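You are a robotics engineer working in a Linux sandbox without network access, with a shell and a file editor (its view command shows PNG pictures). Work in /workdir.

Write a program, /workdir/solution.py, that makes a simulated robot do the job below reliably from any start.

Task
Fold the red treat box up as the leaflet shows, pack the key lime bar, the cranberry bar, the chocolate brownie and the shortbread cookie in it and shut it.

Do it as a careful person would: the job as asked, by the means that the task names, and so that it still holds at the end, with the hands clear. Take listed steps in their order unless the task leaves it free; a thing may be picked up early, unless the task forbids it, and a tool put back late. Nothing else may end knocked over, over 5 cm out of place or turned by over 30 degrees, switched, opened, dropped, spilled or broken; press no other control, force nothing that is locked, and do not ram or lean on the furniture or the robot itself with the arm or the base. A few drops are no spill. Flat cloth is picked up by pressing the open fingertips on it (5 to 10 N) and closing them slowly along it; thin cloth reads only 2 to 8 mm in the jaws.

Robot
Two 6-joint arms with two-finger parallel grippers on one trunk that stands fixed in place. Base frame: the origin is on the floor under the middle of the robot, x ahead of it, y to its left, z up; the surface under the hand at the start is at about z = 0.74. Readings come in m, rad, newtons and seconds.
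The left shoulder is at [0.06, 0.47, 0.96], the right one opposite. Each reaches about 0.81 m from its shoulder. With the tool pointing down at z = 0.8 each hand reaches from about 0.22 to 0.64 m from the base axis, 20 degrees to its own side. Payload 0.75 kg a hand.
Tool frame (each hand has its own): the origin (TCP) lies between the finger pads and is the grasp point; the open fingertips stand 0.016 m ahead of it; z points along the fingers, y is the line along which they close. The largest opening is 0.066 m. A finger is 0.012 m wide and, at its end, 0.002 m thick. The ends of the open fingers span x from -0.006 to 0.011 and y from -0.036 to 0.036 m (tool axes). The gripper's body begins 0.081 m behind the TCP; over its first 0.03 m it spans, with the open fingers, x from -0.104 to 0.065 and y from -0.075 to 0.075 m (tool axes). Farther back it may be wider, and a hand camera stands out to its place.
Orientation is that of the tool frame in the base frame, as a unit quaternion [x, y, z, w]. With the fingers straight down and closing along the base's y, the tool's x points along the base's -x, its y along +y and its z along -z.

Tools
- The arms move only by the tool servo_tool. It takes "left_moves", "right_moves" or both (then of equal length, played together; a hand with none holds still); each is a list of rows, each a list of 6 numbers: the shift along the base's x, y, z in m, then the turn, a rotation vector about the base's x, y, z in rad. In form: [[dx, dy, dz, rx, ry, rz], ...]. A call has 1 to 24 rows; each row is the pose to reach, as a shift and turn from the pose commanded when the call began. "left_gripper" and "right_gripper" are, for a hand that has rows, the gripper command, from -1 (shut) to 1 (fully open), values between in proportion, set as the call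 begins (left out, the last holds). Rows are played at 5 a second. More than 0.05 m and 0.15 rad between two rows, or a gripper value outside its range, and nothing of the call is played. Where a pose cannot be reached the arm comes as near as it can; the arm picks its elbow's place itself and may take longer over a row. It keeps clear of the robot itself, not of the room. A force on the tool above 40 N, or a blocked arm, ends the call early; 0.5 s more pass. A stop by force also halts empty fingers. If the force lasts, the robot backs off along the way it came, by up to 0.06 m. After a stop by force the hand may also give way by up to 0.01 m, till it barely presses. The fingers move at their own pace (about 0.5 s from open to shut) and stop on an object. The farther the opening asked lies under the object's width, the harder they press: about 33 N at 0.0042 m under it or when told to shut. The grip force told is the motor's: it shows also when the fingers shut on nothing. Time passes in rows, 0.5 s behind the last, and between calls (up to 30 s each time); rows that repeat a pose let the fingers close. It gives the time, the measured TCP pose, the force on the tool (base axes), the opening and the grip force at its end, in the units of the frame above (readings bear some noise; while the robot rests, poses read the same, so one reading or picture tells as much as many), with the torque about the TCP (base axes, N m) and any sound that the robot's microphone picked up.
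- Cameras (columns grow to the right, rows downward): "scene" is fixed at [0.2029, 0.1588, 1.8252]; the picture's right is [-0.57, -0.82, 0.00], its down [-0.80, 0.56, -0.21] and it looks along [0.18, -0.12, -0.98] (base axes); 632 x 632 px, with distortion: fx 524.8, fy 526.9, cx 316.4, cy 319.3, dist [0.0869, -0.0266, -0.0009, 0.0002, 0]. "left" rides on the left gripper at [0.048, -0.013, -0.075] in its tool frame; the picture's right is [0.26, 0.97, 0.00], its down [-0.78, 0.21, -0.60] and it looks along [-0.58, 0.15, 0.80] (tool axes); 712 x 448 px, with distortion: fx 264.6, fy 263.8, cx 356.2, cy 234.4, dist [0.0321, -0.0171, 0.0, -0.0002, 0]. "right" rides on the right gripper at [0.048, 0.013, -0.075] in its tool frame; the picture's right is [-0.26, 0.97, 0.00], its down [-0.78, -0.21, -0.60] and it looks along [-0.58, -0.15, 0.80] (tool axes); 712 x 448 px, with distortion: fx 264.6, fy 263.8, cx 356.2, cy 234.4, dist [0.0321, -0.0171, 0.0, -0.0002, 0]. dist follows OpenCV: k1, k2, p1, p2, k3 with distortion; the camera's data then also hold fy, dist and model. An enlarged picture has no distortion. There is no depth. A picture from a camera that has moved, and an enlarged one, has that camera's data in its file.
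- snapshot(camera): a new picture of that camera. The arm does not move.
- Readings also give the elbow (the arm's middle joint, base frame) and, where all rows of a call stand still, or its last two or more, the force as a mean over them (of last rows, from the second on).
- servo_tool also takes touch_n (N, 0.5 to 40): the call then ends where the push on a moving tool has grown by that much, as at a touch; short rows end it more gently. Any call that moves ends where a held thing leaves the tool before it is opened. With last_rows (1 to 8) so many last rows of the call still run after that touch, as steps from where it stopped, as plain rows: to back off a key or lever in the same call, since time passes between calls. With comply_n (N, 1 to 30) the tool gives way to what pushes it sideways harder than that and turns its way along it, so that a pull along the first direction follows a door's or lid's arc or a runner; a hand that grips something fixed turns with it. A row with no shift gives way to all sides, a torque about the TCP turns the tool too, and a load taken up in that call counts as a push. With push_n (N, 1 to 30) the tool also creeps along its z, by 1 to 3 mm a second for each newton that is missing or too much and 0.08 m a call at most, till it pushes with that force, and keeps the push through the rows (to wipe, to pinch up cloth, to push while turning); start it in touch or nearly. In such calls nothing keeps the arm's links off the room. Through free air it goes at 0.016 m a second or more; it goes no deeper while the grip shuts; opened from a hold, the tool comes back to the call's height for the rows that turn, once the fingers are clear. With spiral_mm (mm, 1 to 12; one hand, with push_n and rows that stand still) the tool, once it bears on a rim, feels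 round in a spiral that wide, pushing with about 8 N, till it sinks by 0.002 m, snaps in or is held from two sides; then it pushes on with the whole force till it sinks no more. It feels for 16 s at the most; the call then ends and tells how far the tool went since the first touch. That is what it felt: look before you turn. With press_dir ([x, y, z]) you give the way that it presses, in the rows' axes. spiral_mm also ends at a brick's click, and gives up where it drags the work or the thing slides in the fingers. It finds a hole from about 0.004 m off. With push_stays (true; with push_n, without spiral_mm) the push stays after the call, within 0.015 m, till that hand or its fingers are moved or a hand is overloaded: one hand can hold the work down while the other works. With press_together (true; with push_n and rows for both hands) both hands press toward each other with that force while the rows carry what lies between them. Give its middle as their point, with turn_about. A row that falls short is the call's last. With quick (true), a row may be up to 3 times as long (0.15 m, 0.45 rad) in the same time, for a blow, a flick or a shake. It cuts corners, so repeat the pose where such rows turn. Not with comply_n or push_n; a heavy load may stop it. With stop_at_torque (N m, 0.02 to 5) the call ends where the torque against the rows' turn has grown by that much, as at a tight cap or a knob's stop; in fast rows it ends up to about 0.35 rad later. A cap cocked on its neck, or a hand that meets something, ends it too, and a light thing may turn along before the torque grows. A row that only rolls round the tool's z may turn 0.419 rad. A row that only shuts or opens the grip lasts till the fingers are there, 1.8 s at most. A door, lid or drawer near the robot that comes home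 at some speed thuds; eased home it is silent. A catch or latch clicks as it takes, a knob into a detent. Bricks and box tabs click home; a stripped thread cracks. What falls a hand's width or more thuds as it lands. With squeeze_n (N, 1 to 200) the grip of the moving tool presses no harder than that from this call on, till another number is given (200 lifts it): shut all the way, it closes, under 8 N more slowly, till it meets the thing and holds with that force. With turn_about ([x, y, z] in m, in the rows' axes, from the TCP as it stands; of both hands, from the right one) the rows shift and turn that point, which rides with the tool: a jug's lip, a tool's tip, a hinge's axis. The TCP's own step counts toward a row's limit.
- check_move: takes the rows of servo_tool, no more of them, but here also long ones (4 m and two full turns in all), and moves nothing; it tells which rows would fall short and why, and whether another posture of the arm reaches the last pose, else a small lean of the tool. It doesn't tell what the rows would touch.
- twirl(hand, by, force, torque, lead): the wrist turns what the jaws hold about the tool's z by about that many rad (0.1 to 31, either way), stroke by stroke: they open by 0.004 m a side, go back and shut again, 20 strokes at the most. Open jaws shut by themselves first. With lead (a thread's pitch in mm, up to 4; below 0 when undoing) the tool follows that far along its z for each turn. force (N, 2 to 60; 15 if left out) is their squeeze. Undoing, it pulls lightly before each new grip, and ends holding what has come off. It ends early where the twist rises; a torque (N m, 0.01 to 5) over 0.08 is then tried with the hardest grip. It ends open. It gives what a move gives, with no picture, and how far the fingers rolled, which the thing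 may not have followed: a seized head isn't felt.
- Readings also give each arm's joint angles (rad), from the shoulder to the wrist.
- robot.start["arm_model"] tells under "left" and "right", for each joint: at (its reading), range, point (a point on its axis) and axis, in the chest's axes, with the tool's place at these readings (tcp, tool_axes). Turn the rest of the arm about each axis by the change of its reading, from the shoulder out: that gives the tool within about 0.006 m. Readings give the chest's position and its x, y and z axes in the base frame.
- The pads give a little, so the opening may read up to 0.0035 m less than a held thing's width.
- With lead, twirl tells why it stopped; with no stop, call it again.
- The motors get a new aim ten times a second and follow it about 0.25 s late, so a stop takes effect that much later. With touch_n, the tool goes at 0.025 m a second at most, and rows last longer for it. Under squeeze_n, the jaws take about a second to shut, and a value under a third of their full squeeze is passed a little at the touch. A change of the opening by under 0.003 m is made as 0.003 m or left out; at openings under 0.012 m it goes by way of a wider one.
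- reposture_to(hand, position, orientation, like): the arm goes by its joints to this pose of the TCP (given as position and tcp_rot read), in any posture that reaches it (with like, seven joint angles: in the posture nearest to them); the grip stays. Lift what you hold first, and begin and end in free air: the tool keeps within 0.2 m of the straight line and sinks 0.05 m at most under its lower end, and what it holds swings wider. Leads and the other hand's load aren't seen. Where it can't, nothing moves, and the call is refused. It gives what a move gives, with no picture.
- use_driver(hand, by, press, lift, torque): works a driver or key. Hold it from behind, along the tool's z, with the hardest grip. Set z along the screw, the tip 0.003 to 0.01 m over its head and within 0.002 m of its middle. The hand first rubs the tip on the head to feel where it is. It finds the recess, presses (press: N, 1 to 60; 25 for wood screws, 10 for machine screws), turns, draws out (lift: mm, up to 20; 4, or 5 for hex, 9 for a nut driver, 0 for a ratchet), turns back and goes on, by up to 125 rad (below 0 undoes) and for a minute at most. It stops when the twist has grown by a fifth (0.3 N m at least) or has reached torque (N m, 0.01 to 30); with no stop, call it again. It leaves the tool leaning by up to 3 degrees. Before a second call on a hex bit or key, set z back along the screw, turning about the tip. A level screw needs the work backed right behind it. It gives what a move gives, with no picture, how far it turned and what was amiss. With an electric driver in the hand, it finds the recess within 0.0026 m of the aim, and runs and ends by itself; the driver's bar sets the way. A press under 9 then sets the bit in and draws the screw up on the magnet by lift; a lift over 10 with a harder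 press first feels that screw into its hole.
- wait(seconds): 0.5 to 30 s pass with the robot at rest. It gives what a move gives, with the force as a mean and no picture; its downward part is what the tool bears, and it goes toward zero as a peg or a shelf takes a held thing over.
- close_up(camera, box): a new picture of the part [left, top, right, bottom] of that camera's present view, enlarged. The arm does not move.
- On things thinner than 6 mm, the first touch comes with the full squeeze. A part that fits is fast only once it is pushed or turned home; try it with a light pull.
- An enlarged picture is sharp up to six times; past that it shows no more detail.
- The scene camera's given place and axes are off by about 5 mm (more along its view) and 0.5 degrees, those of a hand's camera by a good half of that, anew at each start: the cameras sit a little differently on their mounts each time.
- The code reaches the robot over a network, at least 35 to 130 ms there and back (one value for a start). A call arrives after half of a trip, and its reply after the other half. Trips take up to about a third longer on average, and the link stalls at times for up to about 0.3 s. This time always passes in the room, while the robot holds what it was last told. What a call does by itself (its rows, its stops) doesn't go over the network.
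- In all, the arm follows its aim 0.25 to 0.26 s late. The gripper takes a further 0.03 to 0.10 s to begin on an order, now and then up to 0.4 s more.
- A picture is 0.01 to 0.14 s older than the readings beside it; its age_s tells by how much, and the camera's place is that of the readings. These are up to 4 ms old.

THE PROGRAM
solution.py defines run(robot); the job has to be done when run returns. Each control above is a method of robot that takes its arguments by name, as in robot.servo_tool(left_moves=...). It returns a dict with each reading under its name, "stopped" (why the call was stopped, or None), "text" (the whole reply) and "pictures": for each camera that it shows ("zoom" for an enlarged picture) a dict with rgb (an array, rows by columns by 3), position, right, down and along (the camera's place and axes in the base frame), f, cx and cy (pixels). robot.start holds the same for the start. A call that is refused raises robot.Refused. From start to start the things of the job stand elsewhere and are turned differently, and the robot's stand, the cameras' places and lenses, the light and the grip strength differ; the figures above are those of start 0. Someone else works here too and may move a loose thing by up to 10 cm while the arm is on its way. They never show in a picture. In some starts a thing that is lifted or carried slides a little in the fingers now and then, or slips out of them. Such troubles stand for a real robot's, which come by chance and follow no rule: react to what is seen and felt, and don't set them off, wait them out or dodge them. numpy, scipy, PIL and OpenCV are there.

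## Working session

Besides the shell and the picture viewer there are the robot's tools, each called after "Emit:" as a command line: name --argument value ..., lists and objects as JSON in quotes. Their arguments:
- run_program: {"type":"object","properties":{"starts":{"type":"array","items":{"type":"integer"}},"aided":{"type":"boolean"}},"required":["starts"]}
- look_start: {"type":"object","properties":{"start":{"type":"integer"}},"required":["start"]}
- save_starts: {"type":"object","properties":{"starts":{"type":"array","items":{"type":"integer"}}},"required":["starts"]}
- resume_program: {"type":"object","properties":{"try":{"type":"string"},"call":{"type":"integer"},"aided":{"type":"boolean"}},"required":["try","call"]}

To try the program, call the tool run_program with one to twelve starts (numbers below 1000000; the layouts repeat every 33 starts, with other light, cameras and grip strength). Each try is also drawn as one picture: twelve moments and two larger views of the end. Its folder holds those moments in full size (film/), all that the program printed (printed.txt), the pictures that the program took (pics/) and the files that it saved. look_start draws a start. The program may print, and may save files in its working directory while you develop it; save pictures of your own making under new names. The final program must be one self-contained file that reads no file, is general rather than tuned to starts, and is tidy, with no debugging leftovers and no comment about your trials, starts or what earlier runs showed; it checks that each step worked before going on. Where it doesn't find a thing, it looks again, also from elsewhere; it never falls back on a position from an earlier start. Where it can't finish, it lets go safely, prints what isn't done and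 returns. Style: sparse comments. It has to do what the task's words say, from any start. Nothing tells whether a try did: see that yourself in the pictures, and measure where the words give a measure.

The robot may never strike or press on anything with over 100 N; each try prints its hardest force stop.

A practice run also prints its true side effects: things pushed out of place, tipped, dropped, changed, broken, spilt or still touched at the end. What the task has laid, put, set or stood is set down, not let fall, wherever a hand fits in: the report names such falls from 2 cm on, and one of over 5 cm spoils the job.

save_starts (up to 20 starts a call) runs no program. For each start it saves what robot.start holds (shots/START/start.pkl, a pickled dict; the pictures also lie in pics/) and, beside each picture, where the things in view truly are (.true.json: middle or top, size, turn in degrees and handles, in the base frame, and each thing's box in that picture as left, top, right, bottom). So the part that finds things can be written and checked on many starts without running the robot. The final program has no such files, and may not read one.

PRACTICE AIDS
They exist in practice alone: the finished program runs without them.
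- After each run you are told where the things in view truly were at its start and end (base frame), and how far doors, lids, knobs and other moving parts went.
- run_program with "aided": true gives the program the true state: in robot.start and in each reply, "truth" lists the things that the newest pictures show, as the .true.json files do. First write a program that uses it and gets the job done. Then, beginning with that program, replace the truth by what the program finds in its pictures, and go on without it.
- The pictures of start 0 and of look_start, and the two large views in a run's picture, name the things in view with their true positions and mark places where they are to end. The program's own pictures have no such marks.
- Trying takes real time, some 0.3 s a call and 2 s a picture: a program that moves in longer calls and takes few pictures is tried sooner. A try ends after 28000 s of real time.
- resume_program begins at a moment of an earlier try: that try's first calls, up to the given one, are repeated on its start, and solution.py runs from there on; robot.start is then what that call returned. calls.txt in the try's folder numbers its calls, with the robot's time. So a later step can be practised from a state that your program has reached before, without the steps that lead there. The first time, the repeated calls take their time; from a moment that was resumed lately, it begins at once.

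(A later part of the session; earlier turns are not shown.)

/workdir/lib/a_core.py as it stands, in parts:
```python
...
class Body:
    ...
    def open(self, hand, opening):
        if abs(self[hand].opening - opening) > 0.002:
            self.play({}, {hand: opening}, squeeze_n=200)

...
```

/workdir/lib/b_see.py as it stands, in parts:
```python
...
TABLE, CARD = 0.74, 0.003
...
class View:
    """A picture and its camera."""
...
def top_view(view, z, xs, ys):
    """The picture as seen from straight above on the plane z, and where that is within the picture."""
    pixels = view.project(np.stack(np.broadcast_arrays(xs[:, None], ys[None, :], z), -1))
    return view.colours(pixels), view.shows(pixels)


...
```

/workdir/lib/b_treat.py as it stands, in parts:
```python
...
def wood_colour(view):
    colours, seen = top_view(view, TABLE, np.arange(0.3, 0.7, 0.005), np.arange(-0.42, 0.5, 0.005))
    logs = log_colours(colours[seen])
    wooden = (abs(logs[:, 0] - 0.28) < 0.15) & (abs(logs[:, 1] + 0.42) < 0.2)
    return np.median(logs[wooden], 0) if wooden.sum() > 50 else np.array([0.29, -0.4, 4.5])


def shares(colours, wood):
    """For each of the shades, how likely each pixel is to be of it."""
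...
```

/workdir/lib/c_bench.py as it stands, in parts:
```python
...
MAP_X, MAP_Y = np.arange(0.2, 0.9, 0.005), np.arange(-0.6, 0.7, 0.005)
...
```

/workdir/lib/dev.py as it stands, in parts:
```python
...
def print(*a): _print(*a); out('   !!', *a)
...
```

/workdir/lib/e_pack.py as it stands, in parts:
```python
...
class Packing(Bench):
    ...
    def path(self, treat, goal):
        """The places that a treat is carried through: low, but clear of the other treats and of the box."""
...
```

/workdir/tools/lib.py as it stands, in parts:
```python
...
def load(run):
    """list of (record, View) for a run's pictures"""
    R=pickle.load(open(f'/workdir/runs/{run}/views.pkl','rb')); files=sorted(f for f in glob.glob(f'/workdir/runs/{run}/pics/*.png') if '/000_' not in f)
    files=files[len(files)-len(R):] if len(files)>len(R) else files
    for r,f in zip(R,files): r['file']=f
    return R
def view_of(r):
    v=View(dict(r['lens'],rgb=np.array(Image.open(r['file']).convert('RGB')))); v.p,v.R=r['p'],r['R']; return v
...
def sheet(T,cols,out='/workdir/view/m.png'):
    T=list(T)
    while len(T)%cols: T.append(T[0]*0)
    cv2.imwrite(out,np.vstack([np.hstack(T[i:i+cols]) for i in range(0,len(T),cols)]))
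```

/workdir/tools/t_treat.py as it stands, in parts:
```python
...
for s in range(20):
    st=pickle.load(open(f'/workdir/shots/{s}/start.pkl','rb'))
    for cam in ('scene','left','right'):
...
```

```bash
cd /workdir && cat lib/b_see.py
```

```text
# ---------------------------------------------------------------- the box and its pictures

TABLE, CARD = 0.74, 0.003
SIDES = {1: "near", -1: "far"}


def panel_table():
    """Name: parent, outward direction and distance of the crease, and outline on the flat blank (mm)."""
    def whole(half):
        return half + [(-x, y) for x, y in half[::-1]]

    panels = {
        "floor": (None, (0, 0), 0, whole([(86.5, -81.5), (86.5, 81.5)])),
        "front": ("floor", (0, -1), 81.5, whole([(86.5, -81.5), (86.5, -129.6)])),
        "top": ("front", (0, -1), 129.6, whole([(83.5, -129.6), (83.1, -136.4)])),
        "inner": ("top", (0, -1), 136.4, whole([(83.1, -136.4), (80.3, -181.3), (65.8, -181.3), (62.4, -184.4),
                                               (32.4, -184.4), (29.3, -181.3)])),
        "back": ("floor", (0, 1), 81.5, whole([(86.1, 81.5), (86.1, 129.5)])),
        "lid": ("back", (0, 1), 129.5, whole([(82.6, 129.5), (82.6, 282.7)])),
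        "flap": ("lid", (0, 1), 282.7, whole([(76.6, 282.7), (64.8, 321.3)]))}
    for s, side in SIDES.items():
        for name, parent, way, crease, outline in (
                ("side", "floor", (s, 0), 86.5, [(86.5, -78.1), (133.7, -78.1), (133.7, 78.1), (86.5, 78.1)]),
                ("front ear", side + " side", (0, -1), 78.1,
                 [(89.5, -78.1), (131.7, -78.1), (131.7, -117.5), (121.6, -137.1), (89.5, -137.1)]),
                ("back ear", side + " side", (0, 1), 78.1,
                 [(89.5, 78.1), (131.9, 78.1), (131.9, 112.3), (121.7, 132.7), (89.5, 132.7)]),
                ("wing", "lid", (s, 0), 81.9, [(82.6, 135.6), (89.5, 137.3), (97, 142), (105.6, 151.3), (113.5, 163.3),
                                               (121.3, 179), (121.3, 259), (82.6, 275.3)])):
            panels[f"{side} {name}"] = (parent, way, crease, [(s * x, y) for x, y in outline])
    return {name: (parent, np.array([*way, 0.0]), crease / 1000, np.array(outline) / 1000)
            for name, (parent, way, crease, outline) in panels.items()}


PANELS = panel_table()
NAMES = list(PANELS)


def label_map():
    labels = np.full((2400, 1200), -1, np.int16)
    for i, (_, _, _, outline) in enumerate(PANELS.values()):
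        cv2.fillPoly(labels, [np.round((outline + [0.15, 0.25]) * 4000).astype(np.int32)], i)
    return labels


def edge_samples():
    """Points on the panels' edges, the edges' directions, and the panels' numbers."""
    rows = []
    for i, (_, _, _, outline) in enumerate(PANELS.values()):
        for a, b in zip(outline, np.roll(outline, 1, 0)):
            length = np.linalg.norm(b - a)
            for part in np.arange(0.003, length - 0.0025, 0.004) / length:
                rows += [[*(a + (b - a) * part), z, *unit(b - a), 0, i] for z in (0, CARD)]
    rows = np.array(rows)
    return rows[:, :3], rows[:, 3:6], rows[:, 6].astype(int)


LABELS = label_map()
EDGE_POINTS, EDGE_WAYS, EDGE_PANELS = edge_samples()


class Box:
    """Place of the floor's middle, its axes (x to the near side, y to the lid) and the creases' angles."""

    def __init__(self, p, R, angles=None):
        self.p, self.R, self.angles = np.array(p, float), R, dict.fromkeys(NAMES, 0.0) | (angles or {})

    @property
    def yaw(self):
        return np.arctan2(self.R[1, 0], self.R[0, 0]) % (2 * np.pi)

    def at(self, x, y, z=0):
        return self.p + self.R @ [x, y, z] / 1000

    def way(self, x, y, z=0):
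        return self.R @ np.array([x, y, z], float)

    def local(self, p):
        return (p - self.p) @ self.R * 1000

    def folded(self, angles):
        return Box(self.p, self.R, self.angles | angles)

    def frames(self):
        """For each panel: its turn and shift from the flat blank, and its crease's axis and a point on it."""
        frames = {"floor": (self.R, self.p, None, None)}
        for name, (parent, way, crease, _) in list(PANELS.items())[1:]:
            R, t = frames[parent][:2]
            axis, pivot = cross(way, UP), way * crease + UP * CARD / 2
            turn = rot(axis * np.radians(self.angles[name]))
            frames[name] = (R @ turn, t + R @ (pivot - turn @ pivot), R @ axis, t + R @ pivot)
        return frames

    def slabs(self):
        """For each panel, the corners of its two faces."""
        return [np.vstack([np.c_[outline, np.full(len(outline), z)] for z in (0, CARD)]) @ R.T + t
                for (R, t, _, _), (_, _, _, outline) in zip(self.frames().values(), PANELS.values())]

    def cloud(self):
        """Points all over the card."""
        labels = LABELS[::20, ::20]
        return np.vstack([(np.argwhere(labels == i)[:, ::-1] * 0.005 - [0.15, 0.25]) @ R[:, :2].T + t
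                          for i, (R, t, _, _) in enumerate(self.frames().values())])

    def hits(self, origin, rays):
        """For each ray, the number of the first panel that it meets (or -1), and how many ray lengths away."""
        first, reach = np.full(len(rays), -1), np.full(len(rays), np.inf)
        for i, (R, t, _, _) in enumerate(self.frames().values()):
            start, ways = (origin - t) @ R, rays @ R
            for z in (0, CARD / 2, CARD):
                s = (z - start[2]) / (ways[:, 2] + 1e-12)
                cell = np.clip(np.round((start[:2] + s[:, None] * ways[:, :2] + [0.15, 0.25]) * 4000), 0, [1199, 2399])
                met = (LABELS[cell[:, 1].astype(int), cell[:, 0].astype(int)] == i) & (s > 0) & (s < reach)
                first[met], reach[met] = i, s[met]
        return first, reach


def redness(rgb):
    """About 0.75 on the red card, and about 0.1 on wood and on all that is grey."""
    logs = np.log(rgb + 6.0)
    return logs[..., 0] - 1.5 * logs[..., 1] + 0.5 * logs[..., 2]


def backdrop(rgb):
    """Where the colour is too warm or too bright to be the robot's."""
    return (np.log((rgb[..., 0] + 6) / (rgb[..., 2] + 6)) > 0.25) | (rgb.mean(-1) > 90)


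def card_votes(rgb):
    """1 on the card, -1 beside it, and 0 where the robot may hide it."""
    return np.where(redness(rgb) > 0.42, 1, -1.0 * backdrop(rgb)).astype(np.float32)


def painted(shape, hulls):
    """A picture that is 1 within the convex hull of each set of pixels."""
    mask = np.zeros(shape, np.uint8)
    for pixels in hulls:
        cv2.fillConvexPoly(mask, cv2.convexHull(np.round(pixels * 16).astype(np.int32)), 1, shift=4)
    return mask.astype(np.float32)


class View:
    """A picture and its camera."""

    def __init__(self, picture):
        self.picture = picture
        self.R = orthonormal(np.column_stack([picture[k] for k in ("right", "down", "along")]))
        self.p = np.array(picture["position"], float)
        self.rgb = cv2.GaussianBlur(picture["rgb"].astype(np.float32), (0, 0), 0.8)
        self.votes = card_votes(self.rgb)

    def project(self, points):
        """Pixels of points; far outside the picture for those behind the camera."""
        local, lens = (np.asarray(points) - self.p) @ self.R, self.picture
        x, y = np.moveaxis(local[..., :2] / np.maximum(local[..., 2:], 1e-4), -1, 0)
        k1, k2, p1, p2 = lens.get("dist", [0] * 4)[:4]
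        r2 = np.minimum(x * x + y * y, 2.8 if lens["f"] < 400 else 1.2)
        gain = 1 + k1 * r2 + k2 * r2 * r2
        x, y = x * gain + 2 * p1 * x * y + p2 * (r2 + 2 * x * x), y * gain + p1 * (r2 + 2 * y * y) + 2 * p2 * x * y
        pixels = np.stack([lens["f"] * x + lens["cx"], lens.get("fy", lens["f"]) * y + lens["cy"]], -1)
        return np.where(local[..., 2:] > 0.01, np.clip(pixels, -9999, 9999), -9999)

    def shows(self, pixels, margin=3):
        return np.all((pixels > margin) & (pixels < np.array(self.rgb.shape[1::-1]) - margin - 1), -1)

    def colours(self, pixels):
        return cv2.remap(self.rgb, *np.moveaxis(pixels.astype(np.float32), -1, 0), cv2.INTER_LINEAR)

    def silhouette(self, box):
        hulls = [self.project(corners) for corners in box.slabs()]
        return painted(self.votes.shape, [pixels for pixels in hulls if abs(pixels).max() < 2000])

    @cached_property
    def seams(self):
        """Thin lines across the red, as the card's cut edges make them."""
        red = np.clip(redness(cv2.GaussianBlur(self.picture["rgb"].astype(np.float32), (0, 0), 0.6)), 0.1, 0.8)
        return np.clip(cv2.morphologyEx(red, cv2.MORPH_BLACKHAT, np.ones((5, 5))) - 0.05, 0, 0.15).astype(np.float32)

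    def seam(self, box, name):
        """How clearly the picture shows the upper cut edges of this panel."""
        R, t = box.frames()[name][:2]
        points = (EDGE_POINTS[EDGE_PANELS == NAMES.index(name)][::2] + UP * CARD / 2) @ R.T + t
        points = points[(points[:, 2] > TABLE + 0.03) & (abs(box.local(points)[:, 0]) < 80)]
        seams = cv2.remap(self.seams, self.project([self.p, *points])[None].astype(np.float32), None, cv2.INTER_LINEAR)
        return seams.sum()

    def outline_misfit(self, box, reach):
        """Points of the box's silhouette with their outward normals, panels, pixels a metre,
        and how many pixels farther out the picture shows the edge (nan where it shows none)."""
        frames = list(box.frames().values())
        R, t = (np.array([f[k] for f in frames])[EDGE_PANELS] for k in (0, 1))
        points, ways = np.einsum("nij,nj->ni", R, EDGE_POINTS) + t, np.einsum("nij,nj->ni", R, EDGE_WAYS)
        keep = self.shows(self.project(points))
        points, ways, panels = points[keep], ways[keep], EDGE_PANELS[keep]
        rays = points - self.p
        normals = np.cross(rays, ways)
        normals /= np.linalg.norm(normals, axis=1)[:, None] + 1e-12
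        wide = np.maximum(np.linalg.norm(rays, axis=1)[:, None] * 4 / self.picture["f"], 0.004)
        free = box.hits(self.p, np.vstack([rays + normals * by for by in (0.0005, wide, -0.0005, -wide)]))[0] < 0
        free = free.reshape(2, 2, -1).all(1)
        keep = free[0] != free[1]
        points, ways, panels, normals = (a[keep] for a in (points, ways, panels, normals * (free[0] * 2 - 1)[:, None]))
        if not len(points):
            return points, normals, panels, np.zeros(0), np.zeros(0)
        pixels = self.project(points)
        across = (self.project(points + ways * 1e-4) - pixels)[:, ::-1] * [-1, 1]
        across /= np.linalg.norm(across, axis=1)[:, None] + 1e-12
        gains = ((self.project(points + normals * 1e-4) - pixels) * across).sum(1) * 1e4
        across, gains = across * np.sign(gains)[:, None], abs(gains)
        steps = np.arange(-reach - 3, reach + 3.1, 0.5)
        line = pixels[:, None] + steps[:, None] * across[:, None]
        colours = self.colours(line)
        red, signal = redness(colours), colours[..., 0] - 1.35 * colours[..., 1]
        valid = (red[:, :-12] > 0.45) & (red[:, 12:] < 0.4) & (backdrop(colours) & self.shows(line))[:, 12:]
        score = np.where(valid, signal[:, 4:-8] - signal[:, 8:-4], 0) * np.exp(-0.5 * (steps[6:-6] / reach) ** 2)
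        best, rows = score.argmax(1), np.arange(len(points))
        near = best[:, None] + 6 + np.arange(-4, 5)
        slopes = np.maximum(signal[rows[:, None], near - 1] - signal[rows[:, None], near + 1], 0) ** 2 + 1e-9
        misfit = (slopes * steps[near]).sum(1) / slopes.sum(1)
        return points, normals, panels, gains, np.where(score[rows, best] > 4, misfit, np.nan)


def robust_step(J, misfit, prior, behind, scale):
    """Least squares that heeds outliers less and less; gives the step, its information and the inliers."""
    step = np.zeros(len(prior))
    for width in scale * np.array([3, 2, 1.4, 1, 1, 1]):
        weights = 1 / (1 + ((misfit - J @ step) / width) ** 2) ** 2 / scale ** 2
        information = J.T @ (J * weights[:, None]) + np.diag(prior ** -2.0)
        step = np.linalg.solve(information, J.T @ (weights * misfit) + behind / prior ** 2)
    return step, information, abs(misfit - J @ step) < 1.5 * scale


def fit_view(view, box, reaches=(36, 28, 20, 12, 6, 4, 3, 3)):
    """Moves the view's camera till the box's outline fits. Gives the fit's information and its inliers."""
    information, inliers = np.zeros((6, 6)), np.zeros(0)
    for reach in reaches:
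        points, normals, _, gains, misfit = view.outline_misfit(box, reach)
        found = np.isfinite(misfit)
        J = -np.hstack([normals, np.cross(points - view.p, normals)])[found] * gains[found, None]
        step, information, inliers = robust_step(J, misfit[found], np.repeat([0.004, 0.03], 3), 0, max(0.6, reach / 5))
        view.p, view.R = view.p + step[:3], rot(step[3:]) @ view.R
    return information, int(inliers.sum())


def top_view(view, z, xs, ys):
    """The picture as seen from straight above on the plane z, and where that is within the picture."""
    pixels = view.project(np.stack(np.broadcast_arrays(xs[:, None], ys[None, :], z), -1))
    return view.colours(pixels), view.shows(pixels)


def find_box(views, box, turns):
    """The box shifted over the table, and turned by one of these angles, so that it best covers the red in the views.
    Also gives the share of it that was seen."""
    cell, span = 0.005, 100
    xs, ys = np.arange(-0.3, 1.2, cell), np.arange(-0.8, 0.9, cell)
    votes = [card_votes(colours) * seen for colours, seen in (top_view(view, TABLE + CARD, xs, ys) for view in views)]
    best = (-np.inf, None)
    for turn in np.radians(turns):
        probe, scores, area = Box(box.p, rot(UP * turn) @ box.R, box.angles), 0, 0
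        for view, vote in zip(views, votes):
            shadows = [view.p + (corners - view.p) * (view.p[2] - TABLE - CARD) / (view.p[2] - corners[:, 2:])
                       for corners in probe.slabs()]
            shape = painted((2 * span + 1,) * 2, [(shadow - box.p)[:, 1::-1] / cell + span for shadow in shadows])
            rim = cv2.dilate(shape, np.ones((7, 7))) - shape
            scores += cv2.matchTemplate(vote, shape, cv2.TM_CCORR)
            scores -= cv2.matchTemplate(np.maximum(vote, 0), rim, cv2.TM_CCORR)
            area += shape.sum()
        i, j = np.unravel_index(scores.argmax(), scores.shape)
        if scores[i, j] / area > best[0]:
            best = (scores[i, j] / area, Box([xs[i + span], ys[j + span], TABLE], probe.R, box.angles))
    return best[1], best[0]


def mismatch(views, box):
    """The share of the box's silhouette in which the views show something else."""
    masks = [view.silhouette(box) > 0 for view in views]
    return sum((view.votes[mask] < 0).sum() for view, mask in zip(views, masks)) / (1 + sum(map(np.sum, masks)))


def gauge(views, box, name, low, high):
    """The angle of this crease that fits the views best; the present one where they cannot tell."""
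    def fit(angle):
        trial = box.folded({name: angle})
        return sum((view.silhouette(trial) * view.votes).sum() for view in views) - abs(angle - box.angles[name]) * 0.6

    return max(range(low, high + 1, 3), key=fit)


def gauge_ear(views, box, name):
    """The angle at which the views best show a folded ear's cut edges, and how clearly they do."""
    side = PANELS[name][0]
    guesses = [box.folded({name: angle, side: box.angles[side] - lean})
               for angle in range(56, 130, 2) for lean in (0, 2, 4, 6)]
    clarity, angle = max((sum(view.seam(guess, name) for view in views), guess.angles[name]) for guess in guesses)
    return angle, clarity


def fit_box(views, box, creases=(), shift=0.01, turn=0.08, bend=15, reaches=(16, 10, 6, 4, 3, 3)):
    """The box moved on the table, and with these creases bent, so that its outline fits the views.
    Also gives the spread of x, y, yaw and the angles, and the number of inliers."""
    prior, moved = np.array([shift, shift, turn] + [bend] * len(creases), float), np.zeros(3 + len(creases))
    for reach in reaches:
        frames, rows, misfits = box.frames(), [], []
        for view in views:
            points, normals, panels, gains, misfit = view.outline_misfit(box, reach)
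            columns = [normals[:, 0], normals[:, 1], np.cross(points - box.p, normals)[:, 2]]
            for name in creases:
                axis, pivot = frames[name][2:]
                columns.append(np.cross(points - pivot, normals) @ axis * np.radians(carried(name)[panels]))
            found = np.isfinite(misfit)
            rows.append((np.array(columns) * gains).T[found])
            misfits.append(misfit[found])
        step, information, inliers = robust_step(np.vstack(rows), np.concatenate(misfits), prior, -moved,
                                                 max(1.0, reach / 4))
        moved += step
        box = Box(box.p + [*step[:2], 0], rot(UP * step[2]) @ box.R,
                  box.angles | {name: box.angles[name] + by for name, by in zip(creases, step[3:])})
    return box, np.sqrt(np.diag(np.linalg.inv(information))), int(inliers.sum())


def carried(crease):
    """For each panel, 1 if it moves with this crease."""
    def hangs_on(name):
        return name is not None and (name == crease or hangs_on(PANELS[name][0]))

    return np.array([float(hangs_on(name)) for name in NAMES])
```

```bash
cd /workdir && cat lib/dev.py | sed -n 1,131p
```

```text
# ---- dev only
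import pickle, sys, os, time, traceback
np.set_printoptions(precision=4, suppress=True, linewidth=200)
LOG = []; VIEWS = []; J = []
TRUE = {'near side':'right side','far side':'left side','near front ear':'right front ear','far front ear':'left front ear','near back ear':'right back ear','far back ear':'left back ear','front':'front wall','top':'wall top','inner':'inner wall','back':'back wall','lid':'lid','flap':'lid flap','near wing':'right lid wing','far wing':'left lid wing'}
def sh(n): return ''.join(w[0] for w in n.split()) if ' ' in n else n
def out(*a):
    with open('dev.txt', 'a') as f: _print(*a, file=f)
_print = print
def print(*a): _print(*a); out('   !!', *a)
class Spy:
    def __init__(s, robot):
        s.robot = robot; s.start = robot.start; s.Refused = robot.Refused; s.n = 0; s.off = np.zeros(3); s.dyaw = 0; s.truth = {}; s.clock = robot.start.get('clock', 0); s.note(robot.start)
    def note(s, r):
        s.clock = r.get('clock', s.clock)
        for t in r.get('truth') or []: s.truth[t['name']] = dict(t, n=s.n)
    def __getattr__(s, name):
        def call(**kw):
            try: r = getattr(s.robot, name)(**kw)
            except s.Refused as e: out('   refused', name, str(e)[:150]); raise
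            s.n += 1; s.note(r)
            if r.get('heard') or r.get('stopped'): out(f'   c{s.n} t{s.clock:.0f}', r.get('heard') or '', r.get('stopped') or '')
            LOG.append((name, kw, {k: v for k, v in r.items() if k != 'pictures'})); return r
        return call
def save(): pickle.dump(LOG, open('log.pkl', 'wb')); pickle.dump(VIEWS, open('views.pkl', 'wb'))
def pack_(v):
    if isinstance(v, Box): return ('Box', v.p, v.R, dict(v.angles))
    if isinstance(v, Treat): return ('Treat', v.name, v.p, v.yaw)
    return v
def checkpoint(j, name):
    spy = j.body.robot
    pickle.dump(dict(box=pack_(j.box), treats=[pack_(t) for t in j.treats.values()], arms={h: a.__dict__ for h, a in j.body.arms.items()}, n=spy.n, off=spy.off, dyaw=spy.dyaw, clicks=j.body.clicks, table=j.table, extra={k: v for k, v in j.__dict__.items() if k not in ('body', 'box', 'treats', 'views', 'table')}), open(f'ck_{name}.pkl', 'wb')); out(f'[ck {name}: call {spy.n}]')
def restore(robot, run, name):
    d = pickle.load(open(f'/workdir/runs/{run}/ck_{name}.pkl', 'rb')); spy = Spy(robot); spy.n, spy.off, spy.dyaw = d['n'], d['off'], d['dyaw']
    j = Job.__new__(Job); j.packed = set(); j.__dict__.update(d.get('extra', {})); j.box = Box(*d['box'][1:]); j.treats = {t[1]: Treat(*t[1:]) for t in d['treats']}; j.views = []; j.table = d['table']
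    j.body = b = Body.__new__(Body); b.robot = spy; b.arms = {}; b.reply = robot.start; b.clicks = d['clicks']
    for h, v in d['arms'].items(): a = b.arms[h] = Arm.__new__(Arm); a.__dict__.update(v)
    J[:] = [j]; j.views = [j.view(h) for h in HANDS]; return j
def ang(j, n, age=2):
    spy = j.body.robot; t = spy.truth.get('red treat box ' + TRUE[n]); return t['now'] if t and t['n'] > spy.n - age else np.nan
def tr(j, age=2):
    spy = j.body.robot; o = ' '.join(f"{sh(n)}={ang(j,n,age):.0f}" for n in TRUE if abs(ang(j,n,age)) > 1.5); t = spy.truth.get('red treat box')
    if t and t['n'] > spy.n - age:
        e = j.box.local(np.array(t['centre']) + spy.off); o += f" err({e[0]:.0f},{e[1]:.0f},{(t['yaw'] + spy.dyaw - np.degrees(j.box.yaw) + 180) % 360 - 180:.1f})" + (f" tilt{t['tilt']}" if t['tilt'] else '')
    return o
def loc(j, h, f=0): a = j.body[h].actual(); return j.box.local(a.p + f*a.R[:,1]*j.body[h].opening/2).round(0)
def zm(j, x=0, y=0, size=0.33, z=0):
    sc = J[1] if len(J) > 1 else J.append(View(j.body.look('scene'))) or J[1]
    P = j.box.at(x, y, z); c = sc.project(P); w = sc.picture['f'] * size / 2 / np.linalg.norm(P - sc.p)
    return j.view('scene', np.clip([c[0]-w, c[1]-w, c[0]+w, c[1]+w], 0, 631))
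def say(j, tag, h, look=True):
    a = j.body[h]
    if look: zm(j, 0, 40, 0.45, 30)
    out('    ', tag, f'w{a.opening*1000:.1f}', loc(j,h), 'e', ((a.actual().p-a.goal().p)@j.box.R*1000).round(0), 'F', (a.felt@j.box.R).round(0), tr(j, 1))
def hook_(cls, name, after):
    f = getattr(cls, name)
    def g(s, *a, **k):
        r = f(s, *a, **k)
        try: after(s, r, *a, **k)
        except RuntimeError: raise
        except Exception as e: out('hook error', name, repr(e))
        return r
    setattr(cls, name, g)
_take = Body.take
def take(b, reply): b.reply = reply; _take(b, reply)
Body.take = take
def stamp(j): return f'c{j.body.robot.n} t{j.body.robot.clock:.0f}'
def _view(j, v, camera, part=None):
    spy = j.body.robot; VIEWS.append(dict(n=spy.n, camera=camera, p=v.p.copy(), R=v.R.copy(), lens={k: x for k, x in v.picture.items() if k != 'rgb'}, box=pack_(j.box), who=sys._getframe(2).f_code.co_name, truth={k: t for k, t in spy.truth.items() if t['n'] >= spy.n}, off=spy.off))
def _locate(j, r):
    spy = j.body.robot; t = spy.truth.get('red treat box')
    if t and not spy.off.any(): spy.off = j.box.p - t['centre']; spy.dyaw = np.degrees(j.box.yaw) - t['yaw']; out('  offset', spy.off)
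    d = PLACE.local(j.box.p); out('  ', stamp(j), f'box({d[0]:.0f},{d[1]:.0f},{np.degrees(j.box.yaw)-180:.1f}) mm{mismatch(j.views, j.box):.3f} [{j.box.angles["near side"]:.0f},{j.box.angles["far side"]:.0f}]', tr(j))
    if t and t['n'] > spy.n - 2 and np.linalg.norm((np.array(t['centre']) + spy.off - j.box.p)[:2]) > 0.02: raise RuntimeError('box mislocated')
hook_(Bench, 'view', _view); hook_(Bench, 'locate', _locate)
hook_(Bench, 'survey', lambda j, r: out(stamp(j), 'survey', j.box.p, np.degrees(j.box.yaw).round(1)))
hook_(Bench, 'calibrate', lambda j, r, h: out(stamp(j), 'calibrate', h, r, CAL[0].round(1), np.degrees(j.body[h].offsets).round(1), (j.body[h].shift * 1000).round(0)))
CAL = [np.zeros(0)]; hook_(Arm, 'calibrate', lambda a, r, s: CAL.__setitem__(0, r))
_gauge = gauge
def gauge(views, box, name, low, high):
    r = _gauge(views, box, name, low, high); out('    gauge', sh(name), r); return r
_seam = gauge_ear
def gauge_ear(views, box, name):
    r = _seam(views, box, name); out('    seam', sh(name), r[0], f'{r[1]:.2f}'); return r
_find = find_treat
def find_treat(view, name, box, *a, **k):
    t, s = _find(view, name, box, *a, **k); spy = J[0].body.robot; T = spy.truth.get(name); per = 90 if 'brow' in name else 180
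    e = f" err{((t.p - T['centre'] - spy.off)[:2] * 1000).round(0)} {0 if t.round else (np.degrees(t.yaw) - T['yaw'] + per/2) % per - per/2:.0f}" if T and T['n'] >= spy.n else ''
    if s > 0.1 or e or a: out(f'    c{spy.n} see', name[:3], f'{s:.2f}', t.p[:2].round(3), e)
    return t, s
hook_(Folding, 'prise', lambda j, r, h, c, *a: out('    prise', c.name, r, ' '.join(f"{l[2][h + '_gripper_width'] * 1000:.0f}/{l[2][h + '_grip_force']:.0f}/{l[2][h + '_force'][2]:.0f}" for l in LOG[-9:-2] if l[0] in ('servo_tool', 'wait'))))
hook_(Packing, 'plan', lambda j, r, h, t, goal, *a: out('    plan', h, t.name[:3], t.p[:2].round(3), '->', goal[:2].round(3), r and (r[0], round(np.degrees(r[1])))))
hook_(Body, 'grip', lambda b, r, h, o, f, *a: f < 8 and out(f'    c{b.robot.n} grip w{b[h].opening*1000:.1f} g{b.reply[h + "_grip_force"]}'))
_attempt = Bench.attempt; NCK = [0]
def attempt(j, what, *a, **k):
    checkpoint(j, str(j.body.robot.n)); out(stamp(j), what.upper()); _attempt(j, what, *a, **k)
Bench.attempt = attempt
_stand = Bench.stand_back
STAGES = ('get_ready', 'fold_sides', 'fold_ears', 'fold_front', 'fold_lid', 'fold_back', 'pack', 'shut')
def stages(j, first='get_ready', last='shut'):
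    try:
        for s in STAGES[STAGES.index(first):STAGES.index(last) + 1]:
            if s != first: checkpoint(j, s)
            getattr(j, s)()
        _print('DONE', last, stamp(j))
    except Trouble as e: print('STOPPED', s, e); j.stand_back()
    except Exception: out(traceback.format_exc()); _print(traceback.format_exc()[-100:])
    finally: save()
def fresh(robot):
    j = Job(Spy(robot)); J[:] = [j]; return j
def peek(j, h, tag, *names):
    a = j.body[h]; j.view(h); g = j.body.reply[h + '_grip_force']
    if any(np.isnan(ang(j, n, 1)) for n in names): zm(j, 0, 40, 0.45, 30)
    t = j.body.robot.truth.get('red treat box'); e = j.box.local(np.array(t['centre']) + j.body.robot.off)
    out('  ', tag, f'w{a.opening*1000:.1f} g{g}', loc(j,h,-1), loc(j,h,1), 'e', ((a.actual().p-a.goal().p)@j.box.R*1000).round(0), 'F', (a.felt@j.box.R).round(0), ' '.join(f'{sh(n)}={ang(j,n,2):.1f}' for n in names), f"box({e[0]:.0f},{e[1]:.0f},{(t['yaw'] + j.body.robot.dyaw - np.degrees(j.box.yaw) + 180) % 360 - 180:.1f})")
WATCH = []
def watch(method, *names):
    cls = Folding if hasattr(Folding, method) else Packing; f = getattr(cls, method)
    def g(s, *a, **k):
        WATCH.append((method, names))
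        try: return f(s, *a, **k)
        finally: WATCH.pop()
    setattr(cls, method, g)
def _watched(b, r, *a, **k):
    if not WATCH or not WATCH[-1][1]: return
    j = J[0]; hands = [h for h in HANDS if a and isinstance(a[0], dict) and h in a[0]] or WATCHED[:1]
    if not hands or sys._getframe(2).f_code.co_name == 'open': return
    WATCHED[:] = hands; method, names = WATCH[-1]; peek(j, hands[0], f'c{b.robot.n} {method[:9]} {hands[0][0]}', *names)
WATCHED = []; hook_(Body, 'play', _watched); hook_(Body, 'wait', _watched)
```

```bash
cd /workdir && cat > /tmp/c2.py <<'EOF'
import sys; sys.path.insert(0,'/workdir/tools')
from lib import *
R=load('061_start40')
d=pickle.load(open('runs/061_start40/ck_62.pkl','rb'))
print(d['extra'])
T=[]
tb=cv2.resize(d['table']*255,None,fx=2.5,fy=2.5,interpolation=cv2.INTER_NEAREST)
T.append(cv2.cvtColor(tb,cv2.COLOR_GRAY2BGR)[::-1,::-1].copy())
for r in R:
    if r['who'] in('survey','search') and r['n']<=62 and (r['camera']!='scene' or r['lens']['f']<600):
        v=view_of(r); c,s=top_view(v,TABLE,MAP_X,MAP_Y); print(r['n'],r['camera'],wood_colour(v))
        c=cv2.resize((c*s[...,None])[...,::-1].astype(np.uint8),None,fx=2.5,fy=2.5)
        T.append(c[::-1,::-1].copy())
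sheet(T,2)
EOF
python3 /tmp/c2.py
```

```text
{'packed': set(), 'edge': np.float64(0.585000000000001)}
1 scene [ 0.2544 -0.387   4.579 ]
5 scene [ 0.2573 -0.3896  4.5828]
56 left [ 0.2738 -0.4336  4.3446]
58 left [ 0.271  -0.4213  4.4078]
61 right [ 0.3242 -0.4672  4.5964]
```

View /workdir/view/m.png

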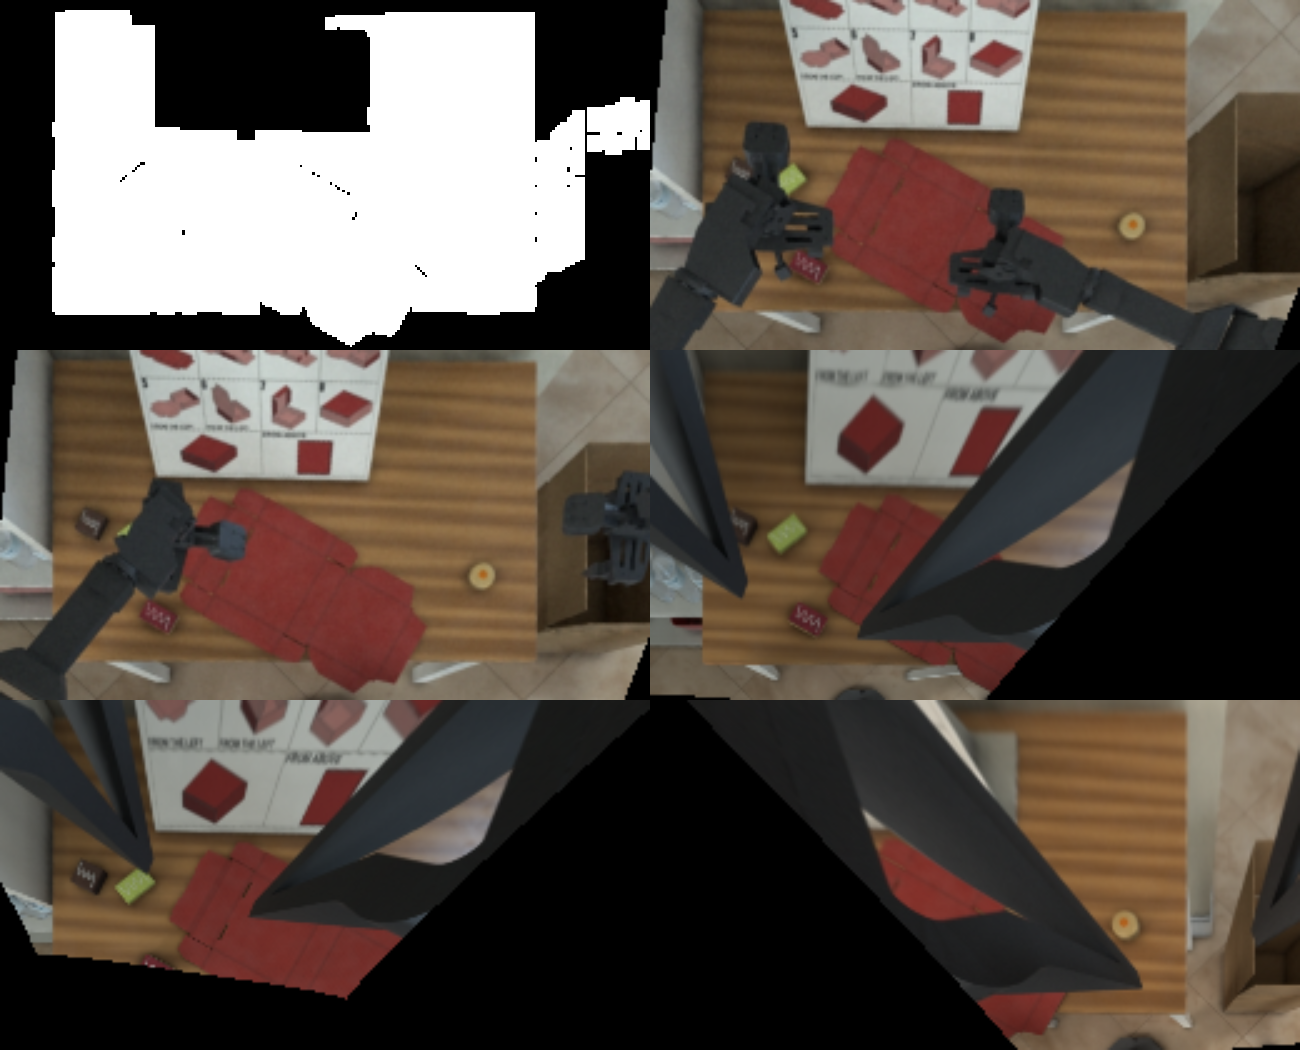

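```bash
cd /workdir && ls shots runs | tr '\n' ' ' | cut -c1-3000; echo; python3 - <<'EOF'
import json,glob
f=sorted(glob.glob('/workdir/shots/7/pics/*.true.json'))
print(f)
for t in json.load(open([x for x in f if 'scene' in x][0])) if f else []:
    print(str(t)[:200])
EOF
```

```text
runs: 002_start0 003_start0 004_start13 005_start1 005_start13 005_start5 006_start13 007_start13 008_start13 009_start13 010_start13 011_start13 012_start13 013_start13 014_start13 015_start18 015_start2 016_start18 017_start18 018_start18 019_start18 020_start18 021_start18 022_start18 023_start18 024_start18 025_start18 026_start18 027_start18 028_start18 029_start18 030_start18 031_start18 032_start18 033_start18 034_start18 035_start18 036_start18 037_start18 038_start18 039_start18 040_start18 041_start18 042_start18 043_start18 044_start18 045_start18 046_start18 047_start18 048_start18 049_start0 049_start12 049_start13 049_start6 050_start12 051_start0 051_start12 051_start13 051_start6 052_start0 052_start12 052_start13 052_start6 053_start6 054_start0 055_start13 055_start15 055_start3 055_start6 056_start1 056_start10 056_start16 056_start4 056_start5 056_start7 057_start10 057_start16 057_start2 057_start7 057_start8 057_start9 058_start11 058_start14 058_start16 058_start17 058_start19 058_start2 058_start7 058_start8 059_start0 059_start11 059_start12 059_start13 059_start15 059_start16 059_start18 059_start3 059_start6 059_start8 060_start0 060_start8 061_start34 061_start35 061_start37 061_start38 061_start40 061_start42 061_start43 061_start44 061_start47 061_start50  shots: 0 1 10 11 12 13 14 15 16 17 18 19 2 3 4 5 6 7 8 9 

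['/workdir/shots/7/pics/000_left.true.json', '/workdir/shots/7/pics/000_right.true.json', '/workdir/shots/7/pics/000_scene.true.json']
time_s
things
```

```bash
cd /workdir && cat > /tmp/c3.py <<'EOF'
import sys; sys.path.insert(0,'/workdir/tools')
from lib import *
T=[]
for s in range(20):
    st=pickle.load(open(f'/workdir/shots/{s}/start.pkl','rb'))
    v=View(st['pictures']['scene']); c,seen=top_view(v,TABLE,MAP_X,MAP_Y)
    wood = seen & (shares(c, wood_colour(v))["wood"] > 0.5)
    wood=cv2.morphologyEx(wood.astype(np.uint8), cv2.MORPH_OPEN, np.ones((5, 5)))
    im=(c*seen[...,None])[...,::-1].astype(np.uint8).copy()
    im=cv2.resize(im,None,fx=1.5,fy=1.5); w=cv2.resize(wood,im.shape[1::-1],interpolation=cv2.INTER_NEAREST)
    cs,_=cv2.findContours(w,cv2.RETR_LIST,cv2.CHAIN_APPROX_NONE); cv2.drawContours(im,cs,-1,(0,255,0),1)
    im=im[::-1,::-1].copy(); cv2.putText(im,str(s),(5,20),0,0.7,(255,255,0),2); T.append(im)
sheet(T,4)
EOF
python3 /tmp/c3.py
```

```text
(no output)
```

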